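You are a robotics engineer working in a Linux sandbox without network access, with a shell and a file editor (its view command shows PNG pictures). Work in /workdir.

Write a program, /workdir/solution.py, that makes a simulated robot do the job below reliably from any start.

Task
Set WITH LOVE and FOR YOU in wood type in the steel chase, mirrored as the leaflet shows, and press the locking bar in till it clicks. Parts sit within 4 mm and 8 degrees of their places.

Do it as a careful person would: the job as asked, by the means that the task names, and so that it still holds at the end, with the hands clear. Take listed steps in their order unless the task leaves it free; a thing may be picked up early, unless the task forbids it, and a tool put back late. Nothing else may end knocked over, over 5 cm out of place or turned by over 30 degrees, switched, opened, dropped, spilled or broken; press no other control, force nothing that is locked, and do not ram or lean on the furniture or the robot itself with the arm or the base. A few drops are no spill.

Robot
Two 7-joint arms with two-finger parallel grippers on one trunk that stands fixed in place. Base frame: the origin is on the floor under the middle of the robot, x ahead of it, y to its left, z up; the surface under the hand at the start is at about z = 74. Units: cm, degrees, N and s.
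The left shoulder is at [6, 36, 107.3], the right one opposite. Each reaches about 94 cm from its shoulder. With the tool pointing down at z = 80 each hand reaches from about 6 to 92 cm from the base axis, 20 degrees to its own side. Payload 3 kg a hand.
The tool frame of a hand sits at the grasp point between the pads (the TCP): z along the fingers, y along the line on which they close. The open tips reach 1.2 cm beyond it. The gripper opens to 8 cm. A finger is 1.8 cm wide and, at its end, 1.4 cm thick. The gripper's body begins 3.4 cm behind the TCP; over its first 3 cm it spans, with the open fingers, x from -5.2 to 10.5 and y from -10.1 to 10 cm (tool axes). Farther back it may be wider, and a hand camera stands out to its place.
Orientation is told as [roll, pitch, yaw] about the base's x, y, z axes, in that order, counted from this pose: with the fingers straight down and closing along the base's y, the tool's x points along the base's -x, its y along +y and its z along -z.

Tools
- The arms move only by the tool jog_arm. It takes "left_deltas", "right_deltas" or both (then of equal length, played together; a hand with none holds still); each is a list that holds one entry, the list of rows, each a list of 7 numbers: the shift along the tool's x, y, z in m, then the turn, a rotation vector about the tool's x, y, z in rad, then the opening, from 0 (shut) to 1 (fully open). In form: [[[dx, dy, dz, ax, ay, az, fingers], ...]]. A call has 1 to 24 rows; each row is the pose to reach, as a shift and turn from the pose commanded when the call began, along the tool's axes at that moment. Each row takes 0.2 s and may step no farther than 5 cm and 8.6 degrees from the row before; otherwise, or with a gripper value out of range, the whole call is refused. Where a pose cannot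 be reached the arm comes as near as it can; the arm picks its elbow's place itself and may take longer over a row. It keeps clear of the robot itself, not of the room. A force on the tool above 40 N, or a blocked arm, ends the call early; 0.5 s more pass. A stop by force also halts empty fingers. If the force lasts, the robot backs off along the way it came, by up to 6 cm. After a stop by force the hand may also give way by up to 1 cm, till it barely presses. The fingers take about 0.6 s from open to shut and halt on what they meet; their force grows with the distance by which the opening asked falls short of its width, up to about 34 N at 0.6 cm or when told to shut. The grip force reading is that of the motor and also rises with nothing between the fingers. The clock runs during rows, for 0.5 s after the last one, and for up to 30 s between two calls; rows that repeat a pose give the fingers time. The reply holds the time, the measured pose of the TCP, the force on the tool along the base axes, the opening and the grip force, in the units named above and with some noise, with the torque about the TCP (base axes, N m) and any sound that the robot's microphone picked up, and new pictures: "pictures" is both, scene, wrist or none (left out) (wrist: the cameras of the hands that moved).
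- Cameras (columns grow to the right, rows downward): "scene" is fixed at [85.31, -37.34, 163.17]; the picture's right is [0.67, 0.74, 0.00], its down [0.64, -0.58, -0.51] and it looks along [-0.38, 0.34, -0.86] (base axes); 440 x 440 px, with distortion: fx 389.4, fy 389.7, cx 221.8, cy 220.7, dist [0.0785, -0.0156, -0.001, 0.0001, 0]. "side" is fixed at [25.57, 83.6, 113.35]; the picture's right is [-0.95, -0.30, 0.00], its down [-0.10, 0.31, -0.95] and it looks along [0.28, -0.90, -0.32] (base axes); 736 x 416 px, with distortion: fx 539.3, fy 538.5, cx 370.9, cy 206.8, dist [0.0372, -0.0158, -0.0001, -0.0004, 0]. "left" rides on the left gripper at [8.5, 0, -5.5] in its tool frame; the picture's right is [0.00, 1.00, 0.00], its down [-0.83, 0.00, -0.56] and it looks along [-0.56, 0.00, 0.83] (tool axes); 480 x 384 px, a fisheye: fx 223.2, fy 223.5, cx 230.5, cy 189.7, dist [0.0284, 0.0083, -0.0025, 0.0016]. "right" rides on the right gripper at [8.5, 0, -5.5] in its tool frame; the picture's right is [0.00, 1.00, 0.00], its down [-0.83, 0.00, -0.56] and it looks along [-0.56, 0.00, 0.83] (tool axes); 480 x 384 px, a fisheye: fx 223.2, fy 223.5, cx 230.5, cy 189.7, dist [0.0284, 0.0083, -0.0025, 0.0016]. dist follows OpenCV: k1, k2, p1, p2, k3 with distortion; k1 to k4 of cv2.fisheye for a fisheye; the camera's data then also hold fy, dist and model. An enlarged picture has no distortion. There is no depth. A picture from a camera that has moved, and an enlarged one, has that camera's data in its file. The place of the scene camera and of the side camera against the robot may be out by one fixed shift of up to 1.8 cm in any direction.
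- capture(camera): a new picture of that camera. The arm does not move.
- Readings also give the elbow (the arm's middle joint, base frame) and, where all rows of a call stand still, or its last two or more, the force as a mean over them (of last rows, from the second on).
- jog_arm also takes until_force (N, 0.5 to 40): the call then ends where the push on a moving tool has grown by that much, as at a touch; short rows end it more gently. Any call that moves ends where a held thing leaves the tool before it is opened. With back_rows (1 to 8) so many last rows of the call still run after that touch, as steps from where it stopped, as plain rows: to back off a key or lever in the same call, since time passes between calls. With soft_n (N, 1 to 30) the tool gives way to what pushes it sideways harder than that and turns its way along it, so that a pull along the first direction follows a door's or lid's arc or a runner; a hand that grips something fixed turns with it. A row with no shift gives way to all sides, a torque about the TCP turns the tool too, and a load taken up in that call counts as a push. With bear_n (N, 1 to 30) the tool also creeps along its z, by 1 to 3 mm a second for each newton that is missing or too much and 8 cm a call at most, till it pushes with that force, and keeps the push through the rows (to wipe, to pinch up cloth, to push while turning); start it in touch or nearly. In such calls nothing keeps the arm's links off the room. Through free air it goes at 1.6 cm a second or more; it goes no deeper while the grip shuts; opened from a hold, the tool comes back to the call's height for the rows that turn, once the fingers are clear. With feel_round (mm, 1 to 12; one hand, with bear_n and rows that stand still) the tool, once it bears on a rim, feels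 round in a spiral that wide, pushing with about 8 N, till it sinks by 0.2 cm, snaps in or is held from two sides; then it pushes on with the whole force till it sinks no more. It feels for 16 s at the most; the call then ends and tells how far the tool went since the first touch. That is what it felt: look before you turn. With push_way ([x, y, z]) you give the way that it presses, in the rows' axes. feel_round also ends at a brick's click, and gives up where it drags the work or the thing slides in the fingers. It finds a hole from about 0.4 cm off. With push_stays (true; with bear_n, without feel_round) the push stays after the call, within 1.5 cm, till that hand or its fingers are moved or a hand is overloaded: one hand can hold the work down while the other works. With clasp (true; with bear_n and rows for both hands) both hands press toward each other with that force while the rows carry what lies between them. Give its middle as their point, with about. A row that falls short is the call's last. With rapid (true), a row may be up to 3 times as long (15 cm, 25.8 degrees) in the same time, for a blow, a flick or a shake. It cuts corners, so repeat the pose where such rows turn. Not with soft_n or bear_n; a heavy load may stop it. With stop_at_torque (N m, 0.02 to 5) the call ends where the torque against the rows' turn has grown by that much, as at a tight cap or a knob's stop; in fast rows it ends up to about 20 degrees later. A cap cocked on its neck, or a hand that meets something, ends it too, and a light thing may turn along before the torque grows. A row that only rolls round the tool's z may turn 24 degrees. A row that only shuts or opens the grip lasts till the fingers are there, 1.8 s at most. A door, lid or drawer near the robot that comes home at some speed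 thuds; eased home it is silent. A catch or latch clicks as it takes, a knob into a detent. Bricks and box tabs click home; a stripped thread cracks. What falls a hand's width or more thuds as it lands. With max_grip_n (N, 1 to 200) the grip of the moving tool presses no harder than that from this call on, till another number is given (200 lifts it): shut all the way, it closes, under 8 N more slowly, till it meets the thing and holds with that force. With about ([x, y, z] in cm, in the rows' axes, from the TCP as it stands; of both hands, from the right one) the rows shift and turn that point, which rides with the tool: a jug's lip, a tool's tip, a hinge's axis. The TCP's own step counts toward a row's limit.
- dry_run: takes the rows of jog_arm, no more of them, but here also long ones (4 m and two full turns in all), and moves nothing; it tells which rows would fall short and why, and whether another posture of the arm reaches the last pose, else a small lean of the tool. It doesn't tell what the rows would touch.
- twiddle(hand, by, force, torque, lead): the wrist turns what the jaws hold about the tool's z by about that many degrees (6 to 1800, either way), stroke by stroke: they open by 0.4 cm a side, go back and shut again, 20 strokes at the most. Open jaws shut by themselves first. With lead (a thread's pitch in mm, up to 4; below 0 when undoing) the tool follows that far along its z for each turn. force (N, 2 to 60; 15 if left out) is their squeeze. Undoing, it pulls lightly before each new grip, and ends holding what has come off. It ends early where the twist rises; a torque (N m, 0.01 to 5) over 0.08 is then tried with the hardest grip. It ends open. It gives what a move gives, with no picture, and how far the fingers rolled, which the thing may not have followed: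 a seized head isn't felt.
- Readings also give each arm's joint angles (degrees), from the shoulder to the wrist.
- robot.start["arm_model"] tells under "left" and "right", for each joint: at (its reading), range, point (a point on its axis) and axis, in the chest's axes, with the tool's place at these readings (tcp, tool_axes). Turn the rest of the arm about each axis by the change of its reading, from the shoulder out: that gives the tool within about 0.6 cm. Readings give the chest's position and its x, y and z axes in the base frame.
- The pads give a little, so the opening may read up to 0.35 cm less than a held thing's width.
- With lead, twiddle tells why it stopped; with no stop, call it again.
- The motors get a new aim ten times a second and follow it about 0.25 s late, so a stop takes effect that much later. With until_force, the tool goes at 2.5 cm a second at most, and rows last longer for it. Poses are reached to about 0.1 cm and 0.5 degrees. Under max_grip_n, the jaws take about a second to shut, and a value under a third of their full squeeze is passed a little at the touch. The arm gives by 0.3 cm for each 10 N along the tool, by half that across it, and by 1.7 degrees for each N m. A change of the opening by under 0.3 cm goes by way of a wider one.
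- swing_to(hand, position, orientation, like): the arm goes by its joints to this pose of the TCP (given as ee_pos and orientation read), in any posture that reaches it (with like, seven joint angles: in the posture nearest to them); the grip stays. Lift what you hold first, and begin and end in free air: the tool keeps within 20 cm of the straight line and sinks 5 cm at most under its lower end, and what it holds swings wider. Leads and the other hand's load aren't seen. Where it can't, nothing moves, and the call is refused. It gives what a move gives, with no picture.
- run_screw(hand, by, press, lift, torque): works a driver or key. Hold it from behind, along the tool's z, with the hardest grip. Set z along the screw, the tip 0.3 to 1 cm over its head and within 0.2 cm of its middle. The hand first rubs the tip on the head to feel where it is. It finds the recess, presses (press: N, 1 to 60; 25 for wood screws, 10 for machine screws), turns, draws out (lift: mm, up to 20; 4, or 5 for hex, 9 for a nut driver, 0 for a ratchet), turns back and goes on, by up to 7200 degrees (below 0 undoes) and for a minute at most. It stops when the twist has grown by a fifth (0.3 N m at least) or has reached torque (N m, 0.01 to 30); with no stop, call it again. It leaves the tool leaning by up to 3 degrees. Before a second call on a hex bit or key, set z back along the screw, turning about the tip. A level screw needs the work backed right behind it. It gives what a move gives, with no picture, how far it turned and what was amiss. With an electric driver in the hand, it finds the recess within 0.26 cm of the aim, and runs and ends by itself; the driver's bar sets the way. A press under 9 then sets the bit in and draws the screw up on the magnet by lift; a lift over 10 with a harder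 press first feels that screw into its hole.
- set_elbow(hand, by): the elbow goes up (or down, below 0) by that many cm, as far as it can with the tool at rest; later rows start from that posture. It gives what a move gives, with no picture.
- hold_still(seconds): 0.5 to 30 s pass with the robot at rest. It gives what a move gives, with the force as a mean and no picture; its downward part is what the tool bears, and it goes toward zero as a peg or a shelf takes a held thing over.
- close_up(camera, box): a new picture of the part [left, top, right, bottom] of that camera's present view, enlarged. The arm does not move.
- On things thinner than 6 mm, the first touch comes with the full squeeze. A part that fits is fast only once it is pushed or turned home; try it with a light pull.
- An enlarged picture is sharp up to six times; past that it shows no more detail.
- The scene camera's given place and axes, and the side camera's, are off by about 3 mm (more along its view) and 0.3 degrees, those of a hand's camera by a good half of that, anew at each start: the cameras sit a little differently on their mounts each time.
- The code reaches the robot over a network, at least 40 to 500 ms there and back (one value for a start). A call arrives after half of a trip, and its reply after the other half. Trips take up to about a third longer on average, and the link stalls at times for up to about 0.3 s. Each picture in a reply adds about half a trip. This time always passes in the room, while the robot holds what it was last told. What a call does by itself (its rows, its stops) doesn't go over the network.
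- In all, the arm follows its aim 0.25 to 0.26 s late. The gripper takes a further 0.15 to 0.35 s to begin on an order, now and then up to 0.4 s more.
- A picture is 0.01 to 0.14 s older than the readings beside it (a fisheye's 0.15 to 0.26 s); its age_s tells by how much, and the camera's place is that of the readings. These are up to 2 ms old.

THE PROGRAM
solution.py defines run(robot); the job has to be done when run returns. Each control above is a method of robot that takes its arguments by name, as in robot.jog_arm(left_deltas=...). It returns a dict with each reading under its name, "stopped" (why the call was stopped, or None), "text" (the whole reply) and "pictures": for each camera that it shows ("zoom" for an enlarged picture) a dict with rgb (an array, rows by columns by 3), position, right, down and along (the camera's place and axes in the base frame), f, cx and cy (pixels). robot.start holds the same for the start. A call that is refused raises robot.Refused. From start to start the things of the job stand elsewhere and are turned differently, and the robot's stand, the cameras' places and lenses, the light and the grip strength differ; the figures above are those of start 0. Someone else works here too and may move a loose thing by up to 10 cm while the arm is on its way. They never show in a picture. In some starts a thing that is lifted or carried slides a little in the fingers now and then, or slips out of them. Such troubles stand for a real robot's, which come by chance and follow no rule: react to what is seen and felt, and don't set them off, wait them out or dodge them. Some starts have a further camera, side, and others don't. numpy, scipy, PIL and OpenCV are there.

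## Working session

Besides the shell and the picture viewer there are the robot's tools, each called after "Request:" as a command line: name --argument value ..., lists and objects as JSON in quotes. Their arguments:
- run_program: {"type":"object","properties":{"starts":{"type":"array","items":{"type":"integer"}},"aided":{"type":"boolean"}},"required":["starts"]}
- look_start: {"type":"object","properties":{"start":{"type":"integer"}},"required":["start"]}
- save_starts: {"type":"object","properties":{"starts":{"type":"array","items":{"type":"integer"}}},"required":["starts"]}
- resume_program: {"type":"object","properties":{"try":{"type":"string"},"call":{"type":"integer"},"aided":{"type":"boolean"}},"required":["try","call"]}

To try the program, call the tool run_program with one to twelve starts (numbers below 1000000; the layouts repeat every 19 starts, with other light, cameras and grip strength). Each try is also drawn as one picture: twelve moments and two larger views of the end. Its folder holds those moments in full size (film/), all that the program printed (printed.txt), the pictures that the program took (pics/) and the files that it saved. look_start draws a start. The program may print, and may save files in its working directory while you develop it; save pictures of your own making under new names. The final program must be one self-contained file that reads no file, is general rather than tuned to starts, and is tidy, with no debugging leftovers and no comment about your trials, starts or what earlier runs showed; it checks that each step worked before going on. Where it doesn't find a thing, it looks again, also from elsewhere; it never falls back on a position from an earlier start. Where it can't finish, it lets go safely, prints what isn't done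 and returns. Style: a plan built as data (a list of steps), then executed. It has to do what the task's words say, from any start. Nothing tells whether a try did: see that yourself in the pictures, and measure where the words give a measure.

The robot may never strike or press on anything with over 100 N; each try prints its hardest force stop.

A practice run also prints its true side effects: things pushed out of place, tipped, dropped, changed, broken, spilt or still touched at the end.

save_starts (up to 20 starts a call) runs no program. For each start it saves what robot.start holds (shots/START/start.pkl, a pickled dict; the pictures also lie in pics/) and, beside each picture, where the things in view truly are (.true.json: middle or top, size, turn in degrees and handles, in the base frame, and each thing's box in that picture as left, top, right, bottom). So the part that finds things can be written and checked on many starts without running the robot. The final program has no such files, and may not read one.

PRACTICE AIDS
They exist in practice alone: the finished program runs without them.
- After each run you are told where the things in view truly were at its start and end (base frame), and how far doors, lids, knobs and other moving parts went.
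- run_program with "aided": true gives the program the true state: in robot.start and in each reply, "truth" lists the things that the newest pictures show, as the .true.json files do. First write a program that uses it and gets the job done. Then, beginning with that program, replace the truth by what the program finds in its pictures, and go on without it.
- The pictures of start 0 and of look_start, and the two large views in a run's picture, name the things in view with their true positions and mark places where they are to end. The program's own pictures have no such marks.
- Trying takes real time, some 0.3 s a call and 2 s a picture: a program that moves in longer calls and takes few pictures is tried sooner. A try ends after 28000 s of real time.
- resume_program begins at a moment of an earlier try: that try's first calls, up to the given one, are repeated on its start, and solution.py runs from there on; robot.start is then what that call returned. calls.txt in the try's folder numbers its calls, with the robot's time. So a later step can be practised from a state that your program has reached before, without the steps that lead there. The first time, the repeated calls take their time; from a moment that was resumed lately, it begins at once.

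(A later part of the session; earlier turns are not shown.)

```bash
cd /workdir; cat src/k_work.py; cat src/c_view.py
```

```text
# ---------------------------------------------------------------- getting about and looking

class Looker:
    """Moves the hands safely and keeps the knowledge of the bench up to date."""

    def __init__(self, robot):
        self.sounds = []
        self.hands = [Hand(robot, name, self.sounds) for name in ('left', 'right')]
        self.left, self.right = self.hands
        self.bench = None

    def hands_for(self, point):
        """Both hands, the one that has the point at the easier distance first."""
        return sorted(self.hands, key=lambda hand: abs(np.linalg.norm(point - hand.shoulder) - 55))

    def room(self, hand, pose):
        points = hand_points(round(max(hand.width, hand.opening), 1))
        if hand.load:
            points = np.vstack([points, hand.load.pose.out(box_corners(hand.load.half))])
        return self.bench.room(pose.out(points))

    def routes(self, hand, goal):
        """Ways to a pose: straight, higher up and further in, and by the chase's corners."""
        start = hand.aim
        yield [goal]
        for back, height in itertools.product((0, 5, 10, 20), (8, 14)):
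            level = self.bench.chase.p[2] + height
            rise, fall = (end.raised(max(0, level - end.p[2])) for end in (start, goal))
            inward = self.bench.chase.R @ (-back, 0, 0)
            yield [rise.shifted(inward), fall.shifted(inward), goal]
            yield [rise, rise.shifted(inward), fall.shifted(inward), fall, goal]
        straight, corners = [start, *hand.path(start, [goal])], []
        for point in self.bench.chase.out(box_corners(np.r_[CHASE_INSIDE + 4, 0])[::2]):
            point[2] = max(start.p[2], goal.p[2])
            nearest = min(straight, key=lambda pose: np.linalg.norm(pose.p - point))
            corners.append(Pose(point, nearest.R))
        corners = list(filter(hand.may_reach, corners))
        detours = [[*way, goal] for count in (1, 2)
                   for way in itertools.permutations(corners, count)]
        yield from sorted(detours, key=lambda way: len(hand.path(start, way, 2.0)))

    def is_careless(self, hand, route):
        """Whether the load would go over the blocks in the chase, or toward the table's edge."""
        if not hand.load:
            return False
        track = np.array([pose.out(hand.load.pose.p) for pose in hand.path(hand.aim, route, 2.0)])
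        blocks = [thing.pose.p for thing in self.bench.in_chase() if thing.sort in SORTS]
        offsets = track[:, None] - np.reshape(blocks, (-1, 3))
        off_type = np.linalg.norm(offsets[..., :2], axis=-1).min(axis=1, initial=3.5)
        off_edge = np.minimum(self.bench.margin(track), SAFE_MARGIN - 4)
        return any(gaps.min() < gaps[[0, -1]].min() - 0.8 for gaps in (off_type, off_edge))

    def travel(self, hand, goal):
        """Takes a hand to a pose, clear of everything."""
        wanted = min(1.5, self.room(hand, hand.aim), self.room(hand, goal)) - 0.1
        free, spare = itertools.tee(
            route for route in self.routes(hand, goal)
            if all(self.room(hand, pose) > wanted for pose in hand.path(hand.aim, route, 2.5)))
        good = (route for route in free if not self.is_careless(hand, route)
                and (len(route) == 1 or hand.can_follow(route)))
        route = next(itertools.chain(good, spare), None)
        if not route:
            raise Trouble(f'the {hand.name} hand has no free way')
        hand.move(*route)

    def park(self, hand):
        """Takes a hand out of the way, and its arm back to the usual posture."""
        try:
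            if np.linalg.norm(hand.aim.p - hand.park.p) > 2:
                self.travel(hand, hand.park)
            if hand.is_contorted(32):
                hand.swing_to_park()
        except OutOfReach:
            for shift in ((-3, 0, 6), (0, 0, 6), (-3, 0, 0)) * 3:
                if self.bench.room(hand.aim.out(hand_points(FULL_OPENING)), most=12) < 12:
                    with contextlib.suppress(OutOfReach):
                        hand.move(hand.aim.shifted(shift))
            hand.swing_to_park()

    def make_ready(self, hand):
        """Gives a hand the bench to itself."""
        for each in self.hands:
            if each is not hand or each.is_contorted() and not each.load:
                self.park(each)

    def reaches(self, hand, goals):
        """Whether a hand can go through these poses, if need be by way of its park."""
        self.make_ready(hand)
        verdict = hand.try_out(goals)
        if 'another posture' in verdict and not hand.is_fresh:
            self.park(hand)
            hand.swing_to_park()
            verdict = hand.try_out(goals)
        return 'fall short' not in verdict

    def stand_at(self, hand, poses):
        """Takes a hand to the first of these poses that is free. Tells whether one was."""
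        free = (pose for pose in poses if hand.may_reach(pose) and self.room(hand, pose) > 1.5)
        for pose in itertools.islice(free, 6):
            if self.reaches(hand, [pose]):
                self.travel(hand, pose)
                return True
        return False

    def stand_by_chase(self, hand, offset, yaw, lean=0):
        """Stands at an offset from the chase, mirrored for the right hand, or further back."""
        x, y, z = offset
        return self.stand_at(hand, (self.bench.chase @ Pose(
            np.array([x - back, y * hand.side, z]), tool_axes(-hand.side * yaw, lean))
            for back in (0, 3, 6, 10)))

    def find_fixtures(self):
        """Finds the chase and the leaflet from well in front of them."""
        hand, views, chase = self.right, [], None
        self.left.move(self.left.park)
        for y, height in ((20, -6), (48, -6), (34, 2), (6, -2)):
            hand.move(Pose(hand.shoulder + (32, y, height), tool_axes(0, -33)))
            views.append(hand.capture())
            chase = chase or spot_chase(views[-1], TABLE_HEIGHT + TABLE_BELOW)
            if chase and len(views) > 1:
                hand.eye.tint = mat_colour(views[0], chase)
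                leaflet = find_leaflet(views, chase)
                if leaflet:
                    self.bench = Bench(chase, leaflet)
                    return
        raise Trouble('the chase and the leaflet were not found')

    def chase_views(self, hand):
        """Views of the chase from all round."""
        bench, views = self.bench, []
        corners = box_corners(np.r_[CHASE_INSIDE + CHASE_WALL + 1, 0])
        hand.opening = FULL_OPENING
        for station in CHASE_STATIONS:
            if self.stand_by_chase(hand, *station):
                if not views:
                    view = hand.capture()
                    if not bench.mat or not shows_chase(view, bench.chase, bench.things):
                        bench.move_chase(spot_chase(view, bench.chase.p[2]) or bench.chase)
                    if not bench.mat:
                        hand.eye.tint = mat_colour(view, bench.chase)
                views.append(hand.zoom(bench.chase.out(corners)))
        if not views:
            raise Trouble('the chase is out of sight')
        return views

    def measure_chase(self):
        """Measures the empty chase with both hands, and with it how their cameras really sit."""
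        bench = self.bench
        views = self.chase_views(self.right) + self.chase_views(self.left)
        bench.chase = align_chase(views, bench.chase, [])
        rim = self.touch_bed(self.left) + CHASE_DEPTH
        seen, error = fit_chase(views, bench.chase.raised(rim - bench.chase.p[2]), [], True)
        if error >= CHASE_ERROR:
            raise Trouble('the chase could not be measured')
        bench.chase = seen

    def check_chase(self):
        """Finds out whether the chase has moved, and where to. Gives the views of it."""
        bench, was = self.bench, self.bench.chase
        views = self.chase_views(self.right) + self.chase_views(self.left)
        aligned = align_chase(views, bench.chase, bench.things)
        for start in [was, aligned] if bench.in_chase() else [aligned]:
            bench.move_chase(start)
            seen, error = fit_chase(views, start, bench.things)
            has_moved = np.linalg.norm(seen.p - was.p) > 0.1 or angle_between(seen.R, was.R) > 0.3
            if error < FORM_ERROR and not has_moved:
                break
        bench.move_chase(seen if error < FORM_ERROR and has_moved else was)
        return views

    def touch_bed(self, hand):
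        """The height of the chase's bed, as felt by the shut fingers."""
        over = self.bench.chase @ Pose(UP * (TIP + 3), tool_axes(-90 * hand.side))
        hand.opening = 0
        self.travel(hand, over)
        if not hand.feel(over.raised(-6), step=0.12):
            raise Trouble('the bed of the chase was not felt')
        hand.jog([hand.aim] * 4, bear_n=2)
        height = hand.pose.p[2] - TIP
        hand.move(over)
        return height

    def zoom_on_strangers(self, hand, view):
        """Enlarged pictures of the unknown wood on the hand's side of the table."""
        def span(points):
            return np.ptp(view.project(points), axis=0).max()

        groups = []
        for part in self.bench.strange_wood(view):
            if self.bench.chase.into(part)[:, 1].mean() * hand.side < -3:
                continue
            around = part.mean(axis=0) + box_corners(np.r_[np.ptp(part, axis=0)[:2] / 2 + 0.7, 1.3])
            group = min(groups, key=lambda group: span(np.vstack([*group, around])), default=None)
            if group and span(np.vstack([*group, around])) < 110:
                group.append(around)
            else:
                groups.append([around])
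        return [hand.zoom(np.vstack(group)) for group in groups]

    def survey(self, outward=0):
        """Looks over the whole table, and closely at whatever is new on it.

        The hands stand so many cm further out than usual, and are turned accordingly."""
        bench, wide, sharp = self.bench, [], []
        for hand in sorted(self.hands, key=lambda hand: -np.linalg.norm(hand.aim.p - hand.park.p)):
            hand.opening = FULL_OPENING
            for offset, yaw in SURVEY_STATIONS:
                if self.stand_by_chase(hand, np.add(offset, (0, outward, 0)), yaw - 2 * outward):
                    wide.append(hand.capture())
                    bench.forget_missing(wide[-1])
                    sharp += self.zoom_on_strangers(hand, wide[-1])
        if not bench.mat:
            bench.mat, bench.table = find_mat_and_table(wide, bench.chase)
        bench.lumps, known = [], list(bench.things)
        bench.add_bars(wide)
        bench.add_blocks(wide, sharp, bench.grid())
        doubtful = [thing for thing in bench.things if thing not in known and thing.sort not in BARS
                    and (thing.rivals or thing.pose.R[2, 2] < 0.99 or thing in bench.in_chase())]
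        for thing in sorted(doubtful + bench.lumps, key=lambda thing: thing.pose.p[1]):
            if thing in bench.things + bench.lumps:
                self.study(thing)

    def study(self, thing):
        """Looks at a block from four sides and makes it out anew. Gives what it found there."""
        bench, point = self.bench, thing.pose.p
        hand, views = self.hands_for(point)[0], []
        hand.opening = FULL_OPENING
        for side in sorted((-128, -43, 43, 128), reverse=hand.twist(hand.aim) > 0):
            poses = (Pose(point, tool_axes(hand.easy_yaw(point) + side + aside)) @ Pose(offset)
                     for offset, aside in itertools.product(STUDY_OFFSETS, (0, 20, -20)))
            if self.stand_at(hand, poses):
                views.append(hand.zoom(point + box_corners(np.array([3.8, 3.8, 1.5]))))
        if len(views) < 2:
            return []
        bench.things = bench.others(thing)
        known = len(bench.things)
        bench.lumps = [lump for lump in bench.lumps if np.linalg.norm(lump.pose.p - point) > 2]
        bench.add_blocks(views, views, bench.grid(point, (2.5, 2.5)))
        for block in bench.things[known:]:
            block.is_studied = True
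        return bench.things[known:]

    def close_views(self, hand, thing):
        """Enlarged pictures of a thing from where the hand is."""
        if thing.sort not in BARS:
            return [hand.zoom(thing.pose.out(box_corners(thing.half + 1.2)))]
        parts = thing.pose.out(np.outer((-1, 0, 1), (thing.half[0] - 2, 0, 0)))
        return [hand.zoom(part + box_corners(np.array([2.8, 2.8, 1.0])))
                for part in parts[hand.expected_view(hand.pose).shows(parts)]]

    def confirm(self, hand, thing):
        """Measures a thing again from close by. Tells whether it is what it was taken for."""
        views = self.close_views(hand, thing)
        if not self.bench.measure(thing, views):
            self.bench.things.remove(thing)
            raise Trouble(f'the {thing.sort} is not where it was')
        if thing.sort in BARS or thing.is_studied or self.bench.is_seated(thing):
            return True
        return not thing.is_misread(self.bench.isolate(views, thing))

    def inspect_form(self):
        """Measures every block in the chase again, and forgets those that aren't to be seen."""
        bench = self.bench
        due = [thing for thing in bench.in_chase() if thing.sort in SORTS] or bench.in_chase()
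        hand = self.hands_for(bench.chase.p)[0]
        hand.opening = FULL_OPENING
        for (x, aside, yaw), y in itertools.product(PROOF_STATIONS, (-6, 0, 6)):
            close = [thing for thing in due if abs(bench.chase.into(thing.pose.p)[1] - y) < 3.5]
            if close and self.stand_by_chase(hand, (x, y * hand.side + aside, 9), yaw):
                due = [thing for thing in due if thing not in close
                       or not bench.measure(thing, self.close_views(hand, thing))]
        bench.things = [thing for thing in bench.things if thing not in due]

    def look_in_hand(self, hand):
        """Measures how the load sits between the pads."""
        held = hand.held()
        views = self.bench.isolate(self.close_views(hand, held), held)
        play, reaches = 0.25, (0.4, 0.2, 0.1, 0.1)
        leeway = (0.3, 0.02, 0.05), (0.1, 1, 0.3 if held.sort == SPACING_BAR else 0.1)
        if held.sort == LOCKING_BAR:  # its round knob may turn, and slide a good way, in the hold
            play, reaches, leeway = 0.7, (0.8, 0.6, *reaches), ((0.3, 0.05, 0.3), (0.2, 1, 5))
        found = views and held.fitted(views, reaches, near(held.pose, *leeway, hand.pose.R))
        if (not found or found.misfit(views) > held.most_misfit
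                or np.linalg.norm(found.pose.p - held.pose.p) > play):
            raise Trouble(f'the {held.sort} has slid in the fingers')
        hand.load.pose = hand.pose.inverse() @ found.pose


# ---------------------------------------------------------------- pictures

CUT_SCALE = 30  # pixels to the cm in a cutout

# Each material as margins that are all above zero where a pixel has its colour. red and yellow
# are log(R/G) and log(G/B), dark is minus the log brightness, all counted from the mat's colour.
MATERIALS = {
    'wood': lambda red, yellow, dark: (8 * (red + yellow - 0.2 - 0.2 * np.clip(dark, -0.45, 0)),
                                       10 * (yellow - 1.15 * red + 0.03), 15 * (red + 0.01),
                                       3 * (1.7 - dark)),
    'brown': lambda red, yellow, dark: (10 * (red - 0.14), 10 * (1.15 * red - 0.03 - yellow),
                                        15 * yellow, 5 * (0.55 - red)),
    'green': lambda red, yellow, dark: (10 * (yellow - red - 0.13), 10 * (-red - 0.11)),
    'brass': lambda red, yellow, dark: (5 * (yellow - 0.42), 10 * (red + 0.05)),
    'red': lambda red, yellow, dark: (3 * (red - 0.55), 3 * (red - 2.5 * yellow - 0.3)),
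    'ink': lambda red, yellow, dark: (3 * (dark - 0.55), 4 * (0.25 - red - yellow)),
}
BLENDS = {'face': ('ink', 'red'), 'coloured': ('wood', 'brown', 'green', 'red')}
# The two colour channels whose difference steps up at the border of a material.
CHANNELS = {'wood': (1, 2), 'brown': (0, 1), 'green': (1, 0)}


@dataclass
class Eye:
    """What has been learnt about a hand's camera."""
    mount: Pose                      # as given, in the tool's frame
    error: Pose = field(default_factory=lambda: Pose(np.zeros(3)))
    tint: np.ndarray = field(default_factory=lambda: np.zeros(3))  # log colour of the mat


def camera_pose(picture):
    axes = np.stack([picture['right'], picture['down'], picture['along']], axis=1)
    return Pose(np.array(picture['position'], float), Rotation.from_matrix(axes).as_matrix())


def behind_hand(lens, points, opening):
    """Whether the fingers or the palm hide points from the lens, all in the tool's frame."""
    ray, hidden = points - lens, False
    for x in (1.1, -1.1):
        share = (lens[0] - x) / np.maximum(-ray[..., 0], 1e-6)
        out = np.abs(lens[1] + ray[..., 1] * share) - opening / 2
        up = TIP - (lens[2] + ray[..., 2] * share)
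        finger = (up > -0.3) & (out > -0.15) & (out < FINGER_THICKNESS + 0.4 + 0.4 * up)
        hidden = hidden | (share < 1) & (finger | (up > 3.9) & (x > 0))
    return hidden


class View:
    """A picture of a hand's camera, with its geometry and its colour maps."""

    def __init__(self, picture, eye, opening, given=None):
        self.rgb = np.asarray(picture['rgb'])
        self.eye, self.opening = eye, opening
        self.given = given or camera_pose(picture)
        self.tool = self.given @ eye.mount.inverse()
        self.focal = np.array([picture['f'], picture.get('fy', picture['f'])])
        self.centre = np.array([picture['cx'], picture['cy']])
        self.fisheye = picture['dist'] if picture.get('model') == 'fisheye' else None
        self.size = np.array(self.rgb.shape[1::-1])
        self.maps = {}

    @property
    def pose(self):
        return self.given @ self.eye.error

    def sharpness(self, point):
        """Pixels to the cm at a point."""
        return self.focal[0] / np.linalg.norm(point - self.pose.p, axis=-1)

    def project(self, points):
        local = self.pose.into(points)
        across, depth = local[..., :2], local[..., 2:]
        if self.fisheye is None:
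            return self.centre + self.focal * across / np.maximum(depth, 1e-3)
        radius = np.linalg.norm(across, axis=-1, keepdims=True) + 1e-9
        angle = np.arctan2(radius, depth)
        bent = angle * np.polyval([*self.fisheye[::-1], 1], angle ** 2)
        return self.centre + self.focal * across * bent / radius

    def shows(self, points):
        """Whether points lie in the picture, clear of the hand."""
        pixels = self.project(points)
        inside = np.all((pixels > 1) & (pixels < self.size - 2), axis=-1)
        if self.fisheye is not None:
            inside &= np.linalg.norm(pixels - self.centre, axis=-1) < 1.1 * self.focal[0]
        return inside & ~behind_hand(self.eye.mount.p, self.tool.into(points), self.opening)

    def paint(self, image, outlines, value):
        loops = [np.round(self.project(loop).clip(-2000, 2000) * 16).astype(np.int32)
                 for loop in outlines]
        cv2.fillPoly(image, loops, value, shift=4)

    def paint_solid(self, image, corners, value):
        pixels = np.round(self.project(corners).clip(-2000, 2000) * 16).astype(np.int32)
        cv2.fillConvexPoly(image, cv2.convexHull(pixels), value, shift=4)

    def cover(self, things, rim=1):
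        """A mask of the pixels that these things take, with a rim of so many pixels."""
        image = np.zeros(self.size[::-1], np.uint8)
        for thing in things:
            for pose, half in thing.boxes():
                corners = pose.out(box_corners(half))
                if self.pose.into(corners)[:, 2].min() > 0:
                    self.paint_solid(image, corners, 1)
        return cv2.dilate(image, np.ones((2 * rim + 1, 2 * rim + 1)))

    def sample(self, image, points):
        """Values of an image of this view at a two-dimensional array of points."""
        pixels = self.project(points).astype(np.float32)
        return cv2.remap(image, pixels, None, cv2.INTER_LINEAR, borderMode=cv2.BORDER_REPLICATE)

    def map(self, name):
        """How much each pixel looks like this material, from 0 to 1."""
        if name not in self.maps:
            self.maps[name] = self.judge(name)
        return self.maps[name]

    def judge(self, name):
        if name in BLENDS:
            return np.max([self.map(part) for part in BLENDS[name]], axis=0)
        smooth = cv2.GaussianBlur(self.rgb.astype(np.float32), (0, 0), 0.7)
        logs = np.log(smooth + 6) - self.eye.tint.astype(np.float32)
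        dark = -logs.mean(axis=2)
        if name == 'dark':  # not bounded: minus the brightness, that of the mat being 1
            return -np.exp(-dark)
        red, yellow = logs[..., 0] - logs[..., 1], logs[..., 1] - logs[..., 2]
        red = np.where(smooth[..., 0] > 250, np.maximum(red, yellow / 2), red)  # cut off in a gleam
        margins = MATERIALS[name](red, yellow, dark)
        rough = np.clip(0.5 + np.min(margins, axis=0), 0, 1)
        if self.fisheye is not None or name not in CHANNELS:
            return rough
        # Blur leaves a border half way up the step in colour.
        square, mask = np.ones((5, 5)), (rough > 0.5).astype(np.uint8)
        step = np.subtract(*(np.exp(logs[..., k]) for k in CHANNELS[name]))
        low, high = cv2.erode(step, square), cv2.dilate(step, square)
        border = (step - low) / np.maximum(high - low, 0.04)
        return np.where(cv2.erode(mask, square), 1, border * cv2.dilate(mask, np.ones((3, 3))))


class Cutout(View):
    """The part of a view round a point, as a camera aimed there would show it."""

    def __init__(self, view, point, radius):
        camera, side = view.pose, int(2 * radius * CUT_SCALE)
        distance = np.linalg.norm(point - camera.p)
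        along = (point - camera.p) / distance
        right = unit(np.cross(camera.R[:, 1], along))
        self.given = Pose(camera.p, np.stack([right, np.cross(along, right), along], axis=1))
        self.eye, self.fisheye, self.maps = Eye(None, tint=view.eye.tint), None, {}
        self.focal = np.full(2, CUT_SCALE * distance)
        self.centre, self.size = np.full(2, (side - 1) / 2), np.full(2, side)
        cells = side // 2
        half = (side / 2) * (1 - 1 / cells) / CUT_SCALE
        sheet = level_grid((0, 0), (half, half), distance, 2 * half / (cells - 1))
        sheet = self.given.out(sheet.swapaxes(0, 1))
        pixels = cv2.resize(view.project(sheet).astype(np.float32), (2 * side, 2 * side))
        self.rgb = cv2.resize(cv2.remap(view.rgb, pixels, None, cv2.INTER_LINEAR), (side, side),
                              interpolation=cv2.INTER_AREA)
        self.usable = cv2.resize(view.shows(sheet).astype(np.float32), (side, side)) > 0.99

    @property
    def pose(self):
        return self.given

    def shows(self, points):
        pixels = np.round(self.project(points)).astype(int)
        inside = np.all((pixels > 1) & (pixels < self.size - 2), axis=-1)
        pixels = pixels.clip(0, self.size - 1)
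        return inside & self.usable[pixels[..., 1], pixels[..., 0]]


def level_grid(centre, half, z, step):
    """Points of a level plane; x runs along the first index and y along the second."""
    xs, ys = (c + np.arange(-h, h + step / 2, step) for c, h in zip(centre, half))
    return np.stack([*np.meshgrid(xs, ys, indexing='ij'), np.full((len(xs), len(ys)), z)], -1)


def patches(mask, grid):
    """The points of a grid, grouped by the connected parts of a mask."""
    count, labels = cv2.connectedComponents(mask.astype(np.uint8))
    return [grid[labels == k] for k in range(1, count)]


def morph(mask, operation, width):
    disc = cv2.getStructuringElement(cv2.MORPH_ELLIPSE, (width, width))
    return cv2.morphologyEx(mask.astype(np.uint8), operation, disc) > 0


def seen_share(views, grid, test):
    """For each point, the share of the views showing it in which it passes a test."""
    shown = np.array([view.shows(grid) for view in views])
    passed = np.array([test(view) for view in views])
    return (shown * passed).sum(0) / np.maximum(shown.sum(0), 1)
```

```bash
cd /workdir; cat src/l_set.py; cat dev.py; cat mock.py; ls runs/035_start417/ runs/035_start417/pics | head -150; cat runs/035_start417/printed.txt
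```

```text
# ---------------------------------------------------------------- the job

@dataclass
class Step:
    """A part and its place in the chase's frame."""
    sort: str
    x: float
    y: float = 0.0
    ends_line: bool = False

    @property
    def aside(self):
        """How far beside its place the part is brought in, so as not to pass over the type."""
        return {SPACING_BAR: 0.0, LOCKING_BAR: 2.0}.get(self.sort, 2.8 * np.sign(self.x))

    def places(self, chase, thing):
        """The poses in which a thing is home."""
        home = np.array([self.x, self.y, thing.half[2] - CHASE_DEPTH])
        return [chase @ Pose(home, turn('z', -90) @ alike) for alike in look_alikes(thing)]

    def is_met_by(self, chase, thing):
        """The far line may stand out a little: the locking bar pushes it home."""
        play, askew = (FAR_PLAY, 13) if self.x == FAR_LINE else ((0, 0), 7)
        for place in self.places(chase, thing) if thing.sort == self.sort else ():
            off = (thing.pose.p - place.p) @ chase.R
            off[0] -= np.clip(off[0], *play)
            if np.linalg.norm(off) < 0.38 and angle_between(thing.pose.R, place.R) < askew:
                return True
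        return False

    def holds(self):
        """Where the tool may be when the part is home: offset, height over the bed, and yaw."""
        if self.sort == SPACING_BAR:
            return [(np.array([0, -along * np.sign(yaw), 0]), 1.5, yaw)
                    for along in (1, 2.5, -1, 4, -3) for yaw in (90, -90)]
        if self.sort == LOCKING_BAR:
            return [(np.array([0.25, 0, 0]), 2.75, yaw) for yaw in (0, 180)]
        off_neighbour = max(0, FINGER_WIDTH / 2 + 0.25 - body_half(self.sort)[0])
        return [(np.array([0, off_neighbour, 0]), 2.6, yaw) for yaw in (90, -90)]


def line(sorts, x):
    """The steps for a line. Seen from the robot it runs from right to left, as type does."""
    widths = np.array([2 * body_half(sort)[0] for sort in sorts])
    gap = (2 * CHASE_INSIDE[1] - widths.sum()) / (len(sorts) + 1)
    middles = np.cumsum(widths + gap) - widths / 2 - CHASE_INSIDE[1]
    return [Step(sort, x, y, y == middles[-1]) for sort, y in zip(sorts, middles)]


PLAN = [
    Step(SPACING_BAR, NOTCH_X),
    *line([*'WITH', SPACE, *'LOVE'], FAR_LINE),
    *line([HEART, *'FOR', SPACE, *'YOU', HEART], NEAR_LINE),
    Step(LOCKING_BAR, LOCKING_X),
]
WANTED = {step.sort for step in PLAN} - BARS.keys()


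class Typesetter(Looker):
    def __init__(self, robot):
        super().__init__(robot)
        # Pictures that make no sense may also end in one of the last two.
        self.troubles = Trouble, robot.Refused, ValueError, cv2.error
        self.begun = []     # the steps that have been tried
        self.setbacks = []  # the step at which each came

    def has_clicked(self):
        """Whether the catch was last heard to take. It pops when it lets go again."""
        return PLAN[-1] in self.begun and self.sounds[-1:] not in ([], ['pop'])

    def is_home(self, thing, steps):
        if thing.sort == LOCKING_BAR:
            return self.has_clicked() and PLAN[-1] in steps
        return any(step.is_met_by(self.bench.chase, thing) for step in steps)

    def open_steps(self):
        things = self.bench.things if self.bench else []
        return [step for step in PLAN if not any(self.is_home(thing, [step]) for thing in things)]

    def loose(self):
        return [thing for thing in self.bench.things if not self.is_home(thing, PLAN)]

    def strays(self):
        """What lies in or on the chase without being at home there, the uppermost first."""
        return sorted((thing for thing in self.loose() if thing in self.bench.in_chase()),
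                      key=lambda thing: -thing.pose.p[2])

    def choose(self, sort):
        """The loose thing that is most likely of this sort and the least trouble."""
        def doubt(thing):
            rivals = [rival.sort for rival in thing.rivals]
            if thing.sort == sort:
                return bool(rivals) + 0.5 * (thing.pose.R[2, 2] < 0.99)
            return 2 if sort in rivals else np.inf

        def look_from_elsewhere():
            self.survey(outward=7 * (-1) ** len(self.setbacks))

        def study_the_like():
            for thing in self.loose():
                if sort in SORTS and thing.sort in SORTS and not thing.is_studied:
                    is_as_wide = abs(thing.half[0] - body_half(sort)[0]) < 0.16
                    if is_as_wide and thing in self.bench.things:
                        self.study(thing)

        for search in (lambda: None, look_from_elsewhere, study_the_like):
            search()
            best = min(self.loose(), key=doubt, default=None)
            if best and doubt(best) < np.inf:
                return best
        lying = [thing for thing in self.loose() if not thing.upright and sort in SORTS]
        if not lying:
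            raise Trouble(f'no {sort} was found')
        return min(lying, key=lambda thing: abs(thing.half[0] - body_half(sort)[0]))

    def first_in_reach(self, carries):
        return next((carry for carry in itertools.islice(carries, 12)
                     if self.reaches(carry.hand, carry.stops())), None)

    def pick(self, carry):
        hand, thing = carry.hand, carry.thing
        hand.opening = carry.opening
        self.travel(hand, away(carry.take, HOVER))
        if not self.confirm(hand, thing):
            self.study(thing)
            return False
        if not fit_fingers(self.bench, carry, slack=0.07):
            return False
        hand.opening, take = carry.opening, carry.take
        if not hand.can_follow(carry.stops()):
            hand.awkward.append(take)
            return False
        hand.settle(away(take, 2.2))
        is_stopped = all(hand.feel(take) for _ in range(2))
        if is_stopped and np.linalg.norm(hand.pose.p - take.p) > 0.25:
            hand.awkward.append(take)
            raise Trouble(f'the fingers met something on the way to the {thing.sort}')
        hand.settle(take)
        hand.set_opening(0)
        hand.jog_still(2)
        if not width_along(thing, carry.load.R[1]) - 0.45 < hand.width < carry.opening - 0.2:
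            hand.set_opening(carry.opening)
            raise Trouble(f'the fingers did not get hold of the {thing.sort}')
        self.bench.things.remove(thing)
        missed = hand.pose.into(take.p) * (1, 0, 1)
        hand.load, hand.origin = replace(thing, pose=carry.load.shifted(missed)), thing.pose
        hand.move(away(take, 1.5), away(take, HOVER), step=1.5)
        return True

    def let_go(self, hand, opening):
        """Opens the fingers and lifts them clear. Gives the thing as it was left."""
        thing, hand.load = hand.held(), None
        self.bench.things.append(thing)
        hand.set_opening(hand.width - 0.4)  # eases the grip first
        hand.set_opening(opening)
        hand.move(away(hand.aim, 2), step=0.6)
        hand.move(away(hand.aim, HOVER - 2))
        return thing

    def put_down(self, hand, target):
        """Puts the load down on the mat and looks how it has come to lie."""
        self.travel(hand, (target @ hand.load.pose.inverse()).raised(HOVER - 1))
        hand.move((target @ hand.load.pose.inverse()).raised(2.5))
        hand.feel(hand.aim.raised(-3.2), force=2.5)
        thing = self.let_go(hand, hand.width + 1.2)
        if thing.sort in BARS:
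            self.bench.things.remove(thing)  # the next survey finds it
        else:
            for block in self.study(thing):
                block.stagings = thing.stagings + 1

    def way_to_stage(self, thing):
        """A carry that brings a thing into the open, and face up if that can be done as well."""
        hands = self.hands_for(thing.pose.p)
        sure_of_face = all(rival.pose.R[:, 2] @ thing.pose.R[:, 2] > 0.8 for rival in thing.rivals)
        for flip in (True, False):
            if not flip or not thing.upright and (sure_of_face or thing.stagings):
                carry = self.first_in_reach(staging_carries(self.bench, hands, thing, flip))
                if carry:
                    return carry
        return None

    def touch(self, hand, thing, top):
        """Lowers the shut fingers onto a thing, which they should meet at about this pose."""
        hand.settle(top.raised(1.5))
        if not hand.feel(top.raised(-0.5)):
            raise Trouble(f'the {thing.sort} was not felt')

    def draw_out(self, thing):
        """Bears on a thing with shut fingers and draws it to where it can be taken."""
        def stand_over(way):
            poses = bearing_poses(self.bench, hand, thing, way)
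            return self.stand_at(hand, [pose.raised(HOVER - 2) for pose in poses])

        hand = self.hands_for(thing.pose.p)[0]
        hand.opening = 0
        if stand_over(turn('z', heading(thing.pose.R[:, 1])) @ (0.1, 0, 0)):
            self.confirm(hand, thing)
        way = next(filter(stand_over, ways_to_draw(self.bench, self.hands, thing, PLAN[0])), None)
        if way is None:
            return False
        self.touch(hand, thing, hand.aim.raised(2 - HOVER))
        start = hand.aim
        hand.jog([start] * 4 + hand.path(start, [start.shifted(way)], step=0.25), bear_n=6)
        hand.move(hand.aim.raised(HOVER - 2), step=0.6)
        thing.pose = thing.pose.shifted(way)
        self.confirm(hand, thing)
        return True

    def stage(self, thing):
        """Brings a thing into the open, or else one of its neighbours, or else draws it free."""
        def distance(other):
            return box_distance(other.pose.p, thing.pose, thing.half)

        if thing.sort == SPACING_BAR and self.draw_out(thing):
            return
        may_help = thing.sort in SORTS or not thing.upright or thing in self.strays()
        for other in sorted(self.loose(), key=distance):
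            in_the_way = other.sort in WANTED and distance(other) < 6 and not other.stagings
            if in_the_way or other is thing and may_help:
                carry = self.way_to_stage(other)
                if carry:
                    if self.pick(carry):
                        self.put_down(carry.hand, carry.target)
                    return
        if thing.sort in BARS or not self.draw_out(thing):
            raise Trouble(f'there is no way to take hold of the {thing.sort}')

    def fetch(self, step):
        """Gets the part of a step into a hand, held so that it can go in."""
        for _ in range(8):
            chosen = [] if self.strays() else [self.choose(step.sort)]
            thing, *more = self.strays() or chosen
            carry = not more and thing.sort == step.sort and self.first_in_reach(
                setting_carries(self.bench, self.hands_for(thing.pose.p), thing, step))
            if not carry:
                self.stage(thing)
            elif self.pick(carry):
                return carry
        raise Trouble(f'the {step.sort} could not be taken up the right way')

    def over(self, carry, x, y, z, yaw=0.0):
        """The tool's pose that has the load at an offset from its place, in the chase's axes."""
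        place = carry.target.shifted(self.bench.chase.R @ (x, y, z))
        return Pose(place.p, turn('z', yaw) @ place.R) @ carry.hand.load.pose.inverse()

    def height(self, carry):
        """How high the load is over its place."""
        return carry.hand.held().pose.p[2] - carry.target.p[2]

    def bring_over(self, step, carry):
        """Brings the load near its place, and from there checks it and the chase."""
        hand = carry.hand
        self.travel(hand, self.over(carry, step.aside, 0, HOVER - 1.5))
        self.look_in_hand(hand)
        if step not in self.setbacks and step.sort != LOCKING_BAR:  # else it has just been seen
            if not shows_chase(hand.capture(), self.bench.chase, [*self.bench.things, hand.held()]):
                raise Trouble('the chase is not where it was')

    def wiggle(self, carry, y, offsets, depth):
        """Bears lightly on the load and works it about till it is down to a depth."""
        hand = carry.hand
        for first in range(0, len(offsets), 4):
            level = self.height(carry)
            if depth < level < 2 * CHASE_DEPTH:
                hand.jog([self.over(carry, dx, y + dy, level, yaw)
                          for dx, dy, yaw in offsets[first:first + 4] for _ in range(2)], bear_n=4)
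        if 0.15 < self.height(carry) < 2 * CHASE_DEPTH:
            hand.jog([self.over(carry, 0, y, self.height(carry))] * 6, bear_n=7)
        if self.height(carry) > BELOW_RIM:
            raise Trouble(f'the {hand.load.sort} does not go down into the chase')

    def leave_in_place(self, step, hand, opening):
        """Lets go of the load and checks that it sits in its place."""
        thing = self.let_go(hand, opening)
        is_seen = self.bench.measure(thing, self.close_views(hand, thing))
        if not is_seen and thing.sort in BARS:
            self.bench.things.remove(thing)
        if not is_seen or not step.is_met_by(self.bench.chase, thing):
            raise Trouble(f'the {thing.sort} does not sit in its place')

    def lay_spacing_bar(self, step, carry):
        hand = carry.hand
        self.bring_over(step, carry)
        hand.settle(self.over(carry, 0, 0, 1.7), 0.04)
        hand.feel(self.over(carry, 0, 0, -0.3), step=0.1)
        self.wiggle(carry, 0, spiral(0.25, 0.25, 0.8, 96), depth=0.25)
        self.leave_in_place(step, hand, 3.0)

    def set_block(self, step, carry):
        """Comes down a little aside of the neighbour, and then closes up to it."""
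        hand, ledge = carry.hand, CHASE_DEPTH + 0.2
        self.bring_over(step, carry)
        ahead = carry.target.p + self.bench.chase.R @ (0, hand.load.half[0] + 0.6, 1)
        gap = 0.5 * (self.bench.room(ahead[None]) > 0.3)
        aside, entry = -0.15 * (step.x < 0), -0.12 if step.ends_line else gap
        hand.settle(self.over(carry, aside, gap, 3.1))
        if not hand.feel(self.over(carry, aside, gap, ledge)):
            hand.feel(self.over(carry, 0, entry, ledge), force=8, step=0.15)
            hand.feel(self.over(carry, 0, entry, -0.3), step=0.15)
        self.wiggle(carry, entry, spiral(0.25, 0.25, 0, 40), depth=BELOW_RIM)
        hand.feel(self.over(carry, 0, 0, self.height(carry) + 0.04), force=8, step=0.1)
        self.leave_in_place(step, hand, BLOCK_DEPTH + 0.4)

    def press_in(self, hand):
        """Bears on the locking bar harder and harder till it clicks, and then eases off."""
        for force in (15, 22, 30, 30):
            if not self.has_clicked():
                hand.jog([hand.aim] * 8, bear_n=force)
        hand.jog([hand.aim] * 4, bear_n=3)

    def press_on_knob(self, hand, bar):
        """Presses the locking bar in with the tips of the shut fingers."""
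        hand.set_opening(0)
        self.touch(hand, bar, Pose(bar.pose.p + UP * (bar.half[2] + KNOB_HEIGHT + TIP), hand.aim.R))
        self.press_in(hand)
        hand.move(hand.aim.raised(HOVER - 2), step=0.6)
< truncated lines 320-367 >
...y(hand, thing, hand.load.pose.inverse(), hand.load.pose, None, hand.width)
        flat = least_turn(nearest_axis(thing.pose.R, UP), UP) @ thing.pose.R
        for axes, spot in itertools.product((flat, hand.origin.R), free_spots(self.bench, thing)):
            if fit_landing(self.bench, carry, axes, [spot]) and hand.can_follow(carry.stops()[-2:]):
                return self.put_down(hand, carry.target)
        return self.put_down(hand, hand.origin)

    def clear_hands(self):
        """Lifts the hands off whatever they were at, and puts down what they hold."""
        for hand in self.hands:
            if self.room(hand, hand.aim) < 1.5:
                hand.move(away(hand.aim, 4), step=0.6)
            if hand.load:
                self.put_aside(hand)

    def look_into_place(self, step):
        """Finds out whether the block of a step has fallen into its place."""
        bench, block = self.bench, Block(step.sort, None)
        hand, block.pose = self.hands_for(bench.chase.p)[0], step.places(bench.chase, block)[0]
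        is_vacant = bench.room(block.pose.p[None]) > 0.3
        if is_vacant and self.stand_by_chase(hand, (3, step.y * hand.side, 9), 0):
            is_seen = bench.measure(block, self.close_views(hand, block))
            if is_seen and step.is_met_by(bench.chase, block):
                bench.things.append(block)

    def take_stock(self):
        """Finds out, with empty hands, where everything is."""
        if not self.bench:
            self.find_fixtures()
        self.clear_hands()
        if self.bench.mat:
            views = self.check_chase()
            self.inspect_form()
            self.bench.add_rider(views)
        else:
            self.measure_chase()
        for step in self.open_steps():
            if step in self.begun and step.sort in SORTS:
                self.look_into_place(step)
        self.survey()

    def work(self):
        """Carries out the first open step till none is left, taking stock after each setback."""
        stock_is_due = True
        while PLAN[-1] in self.open_steps():
            try:
                if stock_is_due:
                    self.take_stock()
                    stock_is_due = False
                self.carry_out(self.open_steps()[0])
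            except self.troubles as trouble:
                print(f'Trouble: {trouble}.')
                stock_is_due = True
                self.setbacks += self.open_steps()[:1]
                if any(self.setbacks.count(step) > MOST_SETBACKS for step in self.setbacks):
                    return

    def leave_off(self):
        """Ends with the hands empty and clear."""
        for hand in self.hands:
            with contextlib.suppress(*self.troubles):
                self.clear_hands()
            if hand.load:
                with contextlib.suppress(*self.troubles):
                    hand.feel(hand.aim.raised(TABLE_HEIGHT - hand.aim.p[2]))
                    self.let_go(hand, hand.width + 1.2)
            with contextlib.suppress(*self.troubles):
                self.park(hand)


def spiral(x, y, yaw, count):
    """Offsets that swing wider and wider in x, y and yaw, each at its own pace."""
    paces, swings = np.array([1.3, 0.47, 0.8]), np.array([x, y, yaw])
    return [(0.25 + 0.75 * k / count) * swings * np.sin(paces * k) for k in range(1, count + 1)]


def run(robot):
    setter = Typesetter(robot)
    for part in (setter.work, setter.leave_off):
        try:
            part()
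        except setter.troubles as trouble:
            print(f'Stopped: {trouble}.')
        if not setter.bench:
            break
    left = [step.sort for step in setter.open_steps()]
    print(f'Not in place: {", ".join(left)}.' if left else 'Both lines are set and locked.')
import json, cv2, numpy as np, glob, sys
sys.path.insert(0,'src')
from explib import proj, rpy, tool
from mont import mont
def load(f):
    c=json.load(open(f.replace('.png','.json')))
    for k in ('position','right','down','along','dist'):
        if k in c: c[k]=np.array(c[k],float)
    c['rgb']=cv2.imread(f)[:,:,::-1].copy()
    return c
def rect(c,x0,x1,y0,y1,z,s):
    # picture as seen from robot: up=+x, left=+y
    X,Y=np.meshgrid(np.arange(x1,x0,-1/s),np.arange(y1,y0,-1/s),indexing='ij')
    uv=proj(c,np.stack([X.ravel(),Y.ravel(),np.full(X.size,z)],1)).reshape(X.shape+(2,)).astype(np.float32)
    return cv2.remap(c['rgb'],uv[...,0],uv[...,1],cv2.INTER_LINEAR)
def ray(c,u,v):
    d=c['right']*(u-c['cx'])/c['f']+c['down']*(v-c['cy'])/c.get('fy',c['f'])+c['along']; return d/np.linalg.norm(d)
def tri(obs):
    A=np.zeros((3,3));b=np.zeros(3)
    for c,u,v in obs:
        d=ray(c,u,v); M=np.eye(3)-np.outer(d,d); A+=M; b+=M@c['position']
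    return np.linalg.solve(A,b)
def survey(s,run='008'):
    import pickle
    d=f'runs/{run}_start{s}'; C,log=pickle.load(open(d+'/log.pkl','rb'))
    fs=sorted(f for f in glob.glob(d+'/pics/*.png') if '/000_' not in f)
    assert len(fs)==len(log)
    return C,[(t,h,f) for (t,h),f in zip(log,fs)]
def truth(s):
    things={}
    for f in glob.glob(f'shots/{s%19}/pics/*.true.json'):
        for t in json.load(open(f))['things']: things[(t['name'],tuple(t['centre']))]=t
    return list(things.values())
def eyes_of(s):
    import pickle, sol
    d=pickle.load(open(f'shots/{s%19}/start.pkl','rb'))
    return {h:sol.Eye(sol.Pose(np.array(d[h+'_ee_pos']),rpy(*d[h+'_orientation'])).inverse()@sol.camera_pose(d['pictures'][h])) for h in ('left','right')}
def views_of(s,pin=False):
    import sol
    C,L=survey(s); E=eyes_of(s)
    V=[]
    for t,h,f in L:
        v=sol.View(load(f),E[h],8.0); v.tag=t; v.hand=h; v.file=f; V.append(v)
    ch=sol.spot_chase(V[0],76.1)
    for h in E: E[h].tint=sol.mat_colour([v for v in V if v.hand==h and v.tag=='S1f'][0],ch)
    CV=[v for v in V if v.tag[0]=='C']
    ch,q=sol.fit_chase(CV,ch,(0.8,0.6),False)
    ch,q=sol.fit_chase(CV,ch,(0.6,0.5,0.3,0.2,0.12,0.1,0.1),True,*([1e-3] if pin else []))
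    return V,ch,q,E

def overlay(v,pose,edges,mat,reach=0.15,k=2):
    import sol
    im=cv2.resize(v.rgb[:,:,::-1],None,fx=k,fy=k,interpolation=cv2.INTER_CUBIC)
    P,A,g=sol.probe(v,mat,pose,edges,reach)
    for p,a,d in zip(P,A,g):
        u=(v.project(p)+.5)*k-.5; w=(v.project(p+a*d)+.5)*k-.5
        cv2.circle(im,tuple(np.round(u).astype(int)),1,(0,255,0),-1); cv2.circle(im,tuple(np.round(w).astype(int)),1,(0,0,255),-1)
    return im
def cached(s):
    import pickle,os,sol
    C,L=survey(s); E=eyes_of(s); f=f'w/cal{s}.pkl'
    if not os.path.exists(f):
        V,ch,q,E=views_of(s,True); pickle.dump((ch.p,ch.R,{h:(e.error.p,e.error.R,e.tint) for h,e in E.items()}),open(f,'wb'))
    p,R,cal=pickle.load(open(f,'rb')); V=[]
    for h,(a,b,t) in cal.items(): E[h].error=sol.Pose(a,b); E[h].tint=t
    for t,h,f in L:
        v=sol.View(load(f),E[h],8.0); v.tag=t; v.hand=h; v.file=f; V.append(v)
    return V,sol.Pose(p,R),E

def recorded(run):
    """start, list of (name, kwargs, reply) with picture files attached; call n is rec[n-1-offset]"""
    import pickle
    st,rec=pickle.load(open(f'runs/{run}/rec.pkl','rb'))
    fs=sorted((f for f in glob.glob(f'runs/{run}/pics/*.png') if '/000_' not in f),key=lambda f:int(f.split('/')[-1].split('_')[0]))
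    ps=[p for r in rec for p in r[2]['pictures'].values()]
    for p,f in zip(ps[::-1],fs[::-1]): p['file']=f
    for k,p in st['pictures'].items(): p['rgb']=np.zeros((384,480,3),np.uint8)
    return st,rec
def rgb(p):
    p['rgb']=cv2.imread(p['file'])[:,:,::-1].copy(); return p
def rich(o):
    import sol
    if isinstance(o, dict) and '__c' in o:
        d = {k: rich(v) for k, v in o.items() if k != '__c'}
        if o['__c'] == 'HandState': return d
        x = object.__new__(getattr(sol,o['__c'])); x.__dict__.update(d); return x
    if isinstance(o, (list, tuple)): return type(o)(rich(v) for v in o)
    return o
def state(run,k):
    import pickle
    s=pickle.load(open(f'runs/{run}/state{k:02d}.pkl' if k!='end' else f'runs/{run}/state_end.pkl','rb'))
    return s['n'],rich(s['bench']),{h['name']:h for h in rich(s['hands'])}
class Run:
    def __init__(s,run,k='end'):
        s.st,s.rec=recorded(run); n,s.bench,s.hands=state(run,k); s.off=state(run,'end')[0]-len(s.rec)
    def call(s,n): return s.rec[n-1-s.off]
    def pics(s,a,b): return [n for n in range(a,b+1) if s.call(n)[2]['pictures']]
    def reading(s,n):
        while 'left_ee_pos' not in s.call(n)[2]: n-=1
        return s.call(n)[2]
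    def file(s,n): return list(s.call(n)[2]['pictures'].values())[0]['file']
    def view(s,n):
        import sol
        name,kw,rep=s.call(n); h=kw['camera']
        return sol.View(rgb(list(rep['pictures'].values())[0]),s.hands[h]['eye'],s.reading(n)[h+'_gripper_width'])
def draw(v,things,k=1):
    im=cv2.resize(v.rgb[:,:,::-1],None,fx=k,fy=k,interpolation=cv2.INTER_CUBIC)
    import sol,itertools
    for t in things:
        for pose,half in t.boxes():
            C=pose.out(sol.box_corners(half))
            if v.pose.into(C)[:,2].min()<1: continue
            for i,j in itertools.combinations(range(8),2):
                if bin(i^j).count('1')==1:
                    U=(v.project(np.linspace(C[i],C[j],12))+.5)*k-.5
                    cv2.polylines(im,[np.round(U.clip(-3000,3000)*16).astype(np.int32)],False,(0,255,0),1,cv2.LINE_AA,4)
    return im
"""control-flow test with a kinematic fake robot; perception is stubbed"""
import sys,time,pickle,copy
import dev, solution as sol
sys.modules['sol']=sol
from solution import *
from solution import _Proxy,_S,_d
class Fake:
    class Refused(Exception): pass
    def __init__(s,st): s.start=st; s.rep={k:v for k,v in st.items() if k!='pictures'}; s.t=0; s.T=None; s.rng=np.random.default_rng(1); s.p_drop=0
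    def out(s,stopped=None,**k): return {**s.rep,'t':s.t,'stopped':stopped,'text':'','pictures':{},**k}
    def dry_run(s,**k): return {'text':'every row is in reach'}
    def swing_to(s,hand,position,orientation,like): s.rep[hand+'_ee_pos']=position; s.rep[hand+'_orientation']=orientation; return s.out()
    def jog_arm(s,until_force=None,bear_n=None,**k):
        (key,rows),=k.items(); h=key[:-7]; hand=getattr(s.T,h); rows=np.array(rows[0]); assert len(rows)<=24
        prev=np.zeros(6)
        for r in rows:
            assert np.linalg.norm(r[:3]-prev[:3])<=0.05 and angle_between(from_rotvec(r[3:6]),from_rotvec(prev[3:6]))<=8.6,(r,prev); prev=r
        p=hand.aim@Pose(rows[-1,:3]*100,from_rotvec(rows[-1,3:6])); stop=None; s.t+=0.2*len(rows)+0.7
        if until_force and hand.load:
            t=replace(hand.load,pose=p@hand.load.pose); low=t.pose.out(box_corners(t.half))[:,2].min(); f=float(s.T.bench.floor(t.pose.p))
            if low<f: p=p.raised(f-low); stop='touch'
        w=rows[-1,6]*8
        if hand.load: w=max(w,hand.width) if s.rng.random()>s.p_drop else 0; 
        elif w==0: w=s.want
        if hand.load and w==0: s.lost=hand.origin,hand.load
        s.rep.update({h+'_ee_pos':p.p,h+'_orientation':Rotation.from_matrix(p.R@DOWNWARD.T).as_euler('xyz',degrees=True),h+'_gripper_width':w,h+'_wrist_force':[0,0,0]})
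        return s.out(stop,**({'heard':'snap'} if bear_n and bear_n>20 else {}))
def go(run,p_drop=0):
    st=dev.recorded(run)[0]; F=Fake(st); F.p_drop=p_drop; F.lost=None
    T=Typesetter(_Proxy(F)); F.T=T; T.bench=b=dev.state(run,0)[1]
    T.check_chase=lambda:[]; Bench.add_rider=lambda s,v:None
    def survey(outward=0):
        if F.lost: b.things.append(replace(F.lost[1],pose=F.lost[0])); F.lost=None
    T.survey=survey
    def study(t):
        R=least_turn(nearest_axis(t.pose.R,UP),UP)@t.pose.R; t.pose=Pose(np.r_[t.pose.p[:2],b.floor(t.pose.p)+np.abs(R[2])@t.half],R); t.rivals=(); return [t]
    T.study=study; T.confirm=lambda h,t:True; T.look_in_hand=lambda h:None; T.close_views=lambda h,t:[]; Bench.measure=lambda s,t,v:t in s.things
    sol.FILM=(); sol.DROPS={}; sol.shows_chase=lambda *a:True; Hand.capture=lambda s:None
    pick=T.pick
    def p(c): F.want=KNOB_WIDTH if c.thing.sort==LOCKING_BAR else 2*np.abs(c.load.R[1])@c.thing.half; return pick(c)
    T.pick=p; over=[0,0]; mv=Hand.move; tr=T.travel
    def travel(h,g):
        def move(*r): over[0]+=bool(T.is_careless(h,list(r))); over[1]+=len(r)>1; return mv(h,*r)
        h.move=move
        try: tr(h,g)
        finally: del h.move
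    T.travel=travel
    t=time.time(); T.work(); T.leave_off(); print(run,[s.sort for s in T.open_steps()],'sim',round(F.t),'cpu',round(time.time()-t),'over type, detours',over)
import os; os.makedirs('w/mock',exist_ok=True)
_o=open
sol.open=lambda f,m='r':_o('w/mock/'+f,m)
for a in sys.argv[1:]:
    r,_,p=a.partition(':'); go(r,float(p or 0))
runs/035_start417/:
calls.txt
film
film.png
pics
printed.txt
solution.py

runs/035_start417/pics:
000_left.json
000_left.png
000_right.json
000_right.png
000_scene.json
000_scene.png
000_side.json
000_side.png
003_right.json
003_right.png
006_right.json
006_right.png
009_right.json
009_right.png
010_zoom.json
010_zoom.png
014_zoom.json
014_zoom.png
018_zoom.json
018_zoom.png
021_zoom.json
021_zoom.png
025_zoom.json
025_zoom.png
031_left.json
031_left.png
032_zoom.json
032_zoom.png
036_zoom.json
036_zoom.png
040_zoom.json
040_zoom.png
043_zoom.json
043_zoom.png
047_zoom.json
047_zoom.png
057_left.json
057_left.png
058_zoom.json
058_zoom.png
060_zoom.json
060_zoom.png
061_zoom.json
061_zoom.png
062_zoom.json
062_zoom.png
063_zoom.json
063_zoom.png
064_zoom.json
064_zoom.png
068_left.json
068_left.png
069_zoom.json
069_zoom.png
070_zoom.json
070_zoom.png
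071_zoom.json
071_zoom.png
072_zoom.json
072_zoom.png
073_zoom.json
073_zoom.png
074_zoom.json
074_zoom.png
078_left.json
078_left.png
079_zoom.json
079_zoom.png
080_zoom.json
080_zoom.png
081_zoom.json
081_zoom.png
082_zoom.json
082_zoom.png
088_right.json
088_right.png
089_zoom.json
089_zoom.png
090_zoom.json
090_zoom.png
091_zoom.json
091_zoom.png
093_zoom.json
093_zoom.png
094_zoom.json
094_zoom.png
095_zoom.json
095_zoom.png
098_right.json
098_right.png
099_zoom.json
099_zoom.png
101_zoom.json
101_zoom.png
102_zoom.json
102_zoom.png
103_zoom.json
103_zoom.png
104_zoom.json
104_zoom.png
105_zoom.json
105_zoom.png
108_right.json
108_right.png
110_zoom.json
110_zoom.png
111_zoom.json
111_zoom.png
112_zoom.json
112_zoom.png
113_zoom.json
113_zoom.png
114_zoom.json
114_zoom.png
115_zoom.json
115_zoom.png
116_zoom.json
116_zoom.png
117_zoom.json
117_zoom.png
128_zoom.json
128_zoom.png
129_zoom.json
129_zoom.png
130_zoom.json
130_zoom.png
149_right.json
149_right.png
150_zoom.json
150_zoom.png
153_zoom.json
153_zoom.png
157_zoom.json
157_zoom.png
160_zoom.json
160_zoom.png
163_zoom.json
163_zoom.png
169_left.json
169_left.png
170_zoom.json
Trouble: the fingers did not get hold of the spacing bar.
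Trouble: no W was found.
Trouble: no W was found.
Trouble: no W was found.
Trouble: no W was found.
Trouble: no W was found.
Trouble: no W was found.
Trouble: no W was found.
Not in place: W, I, T, H, space, L, O, V, E, heart, F, O, R, space, Y, O, U, heart, locking bar.
```

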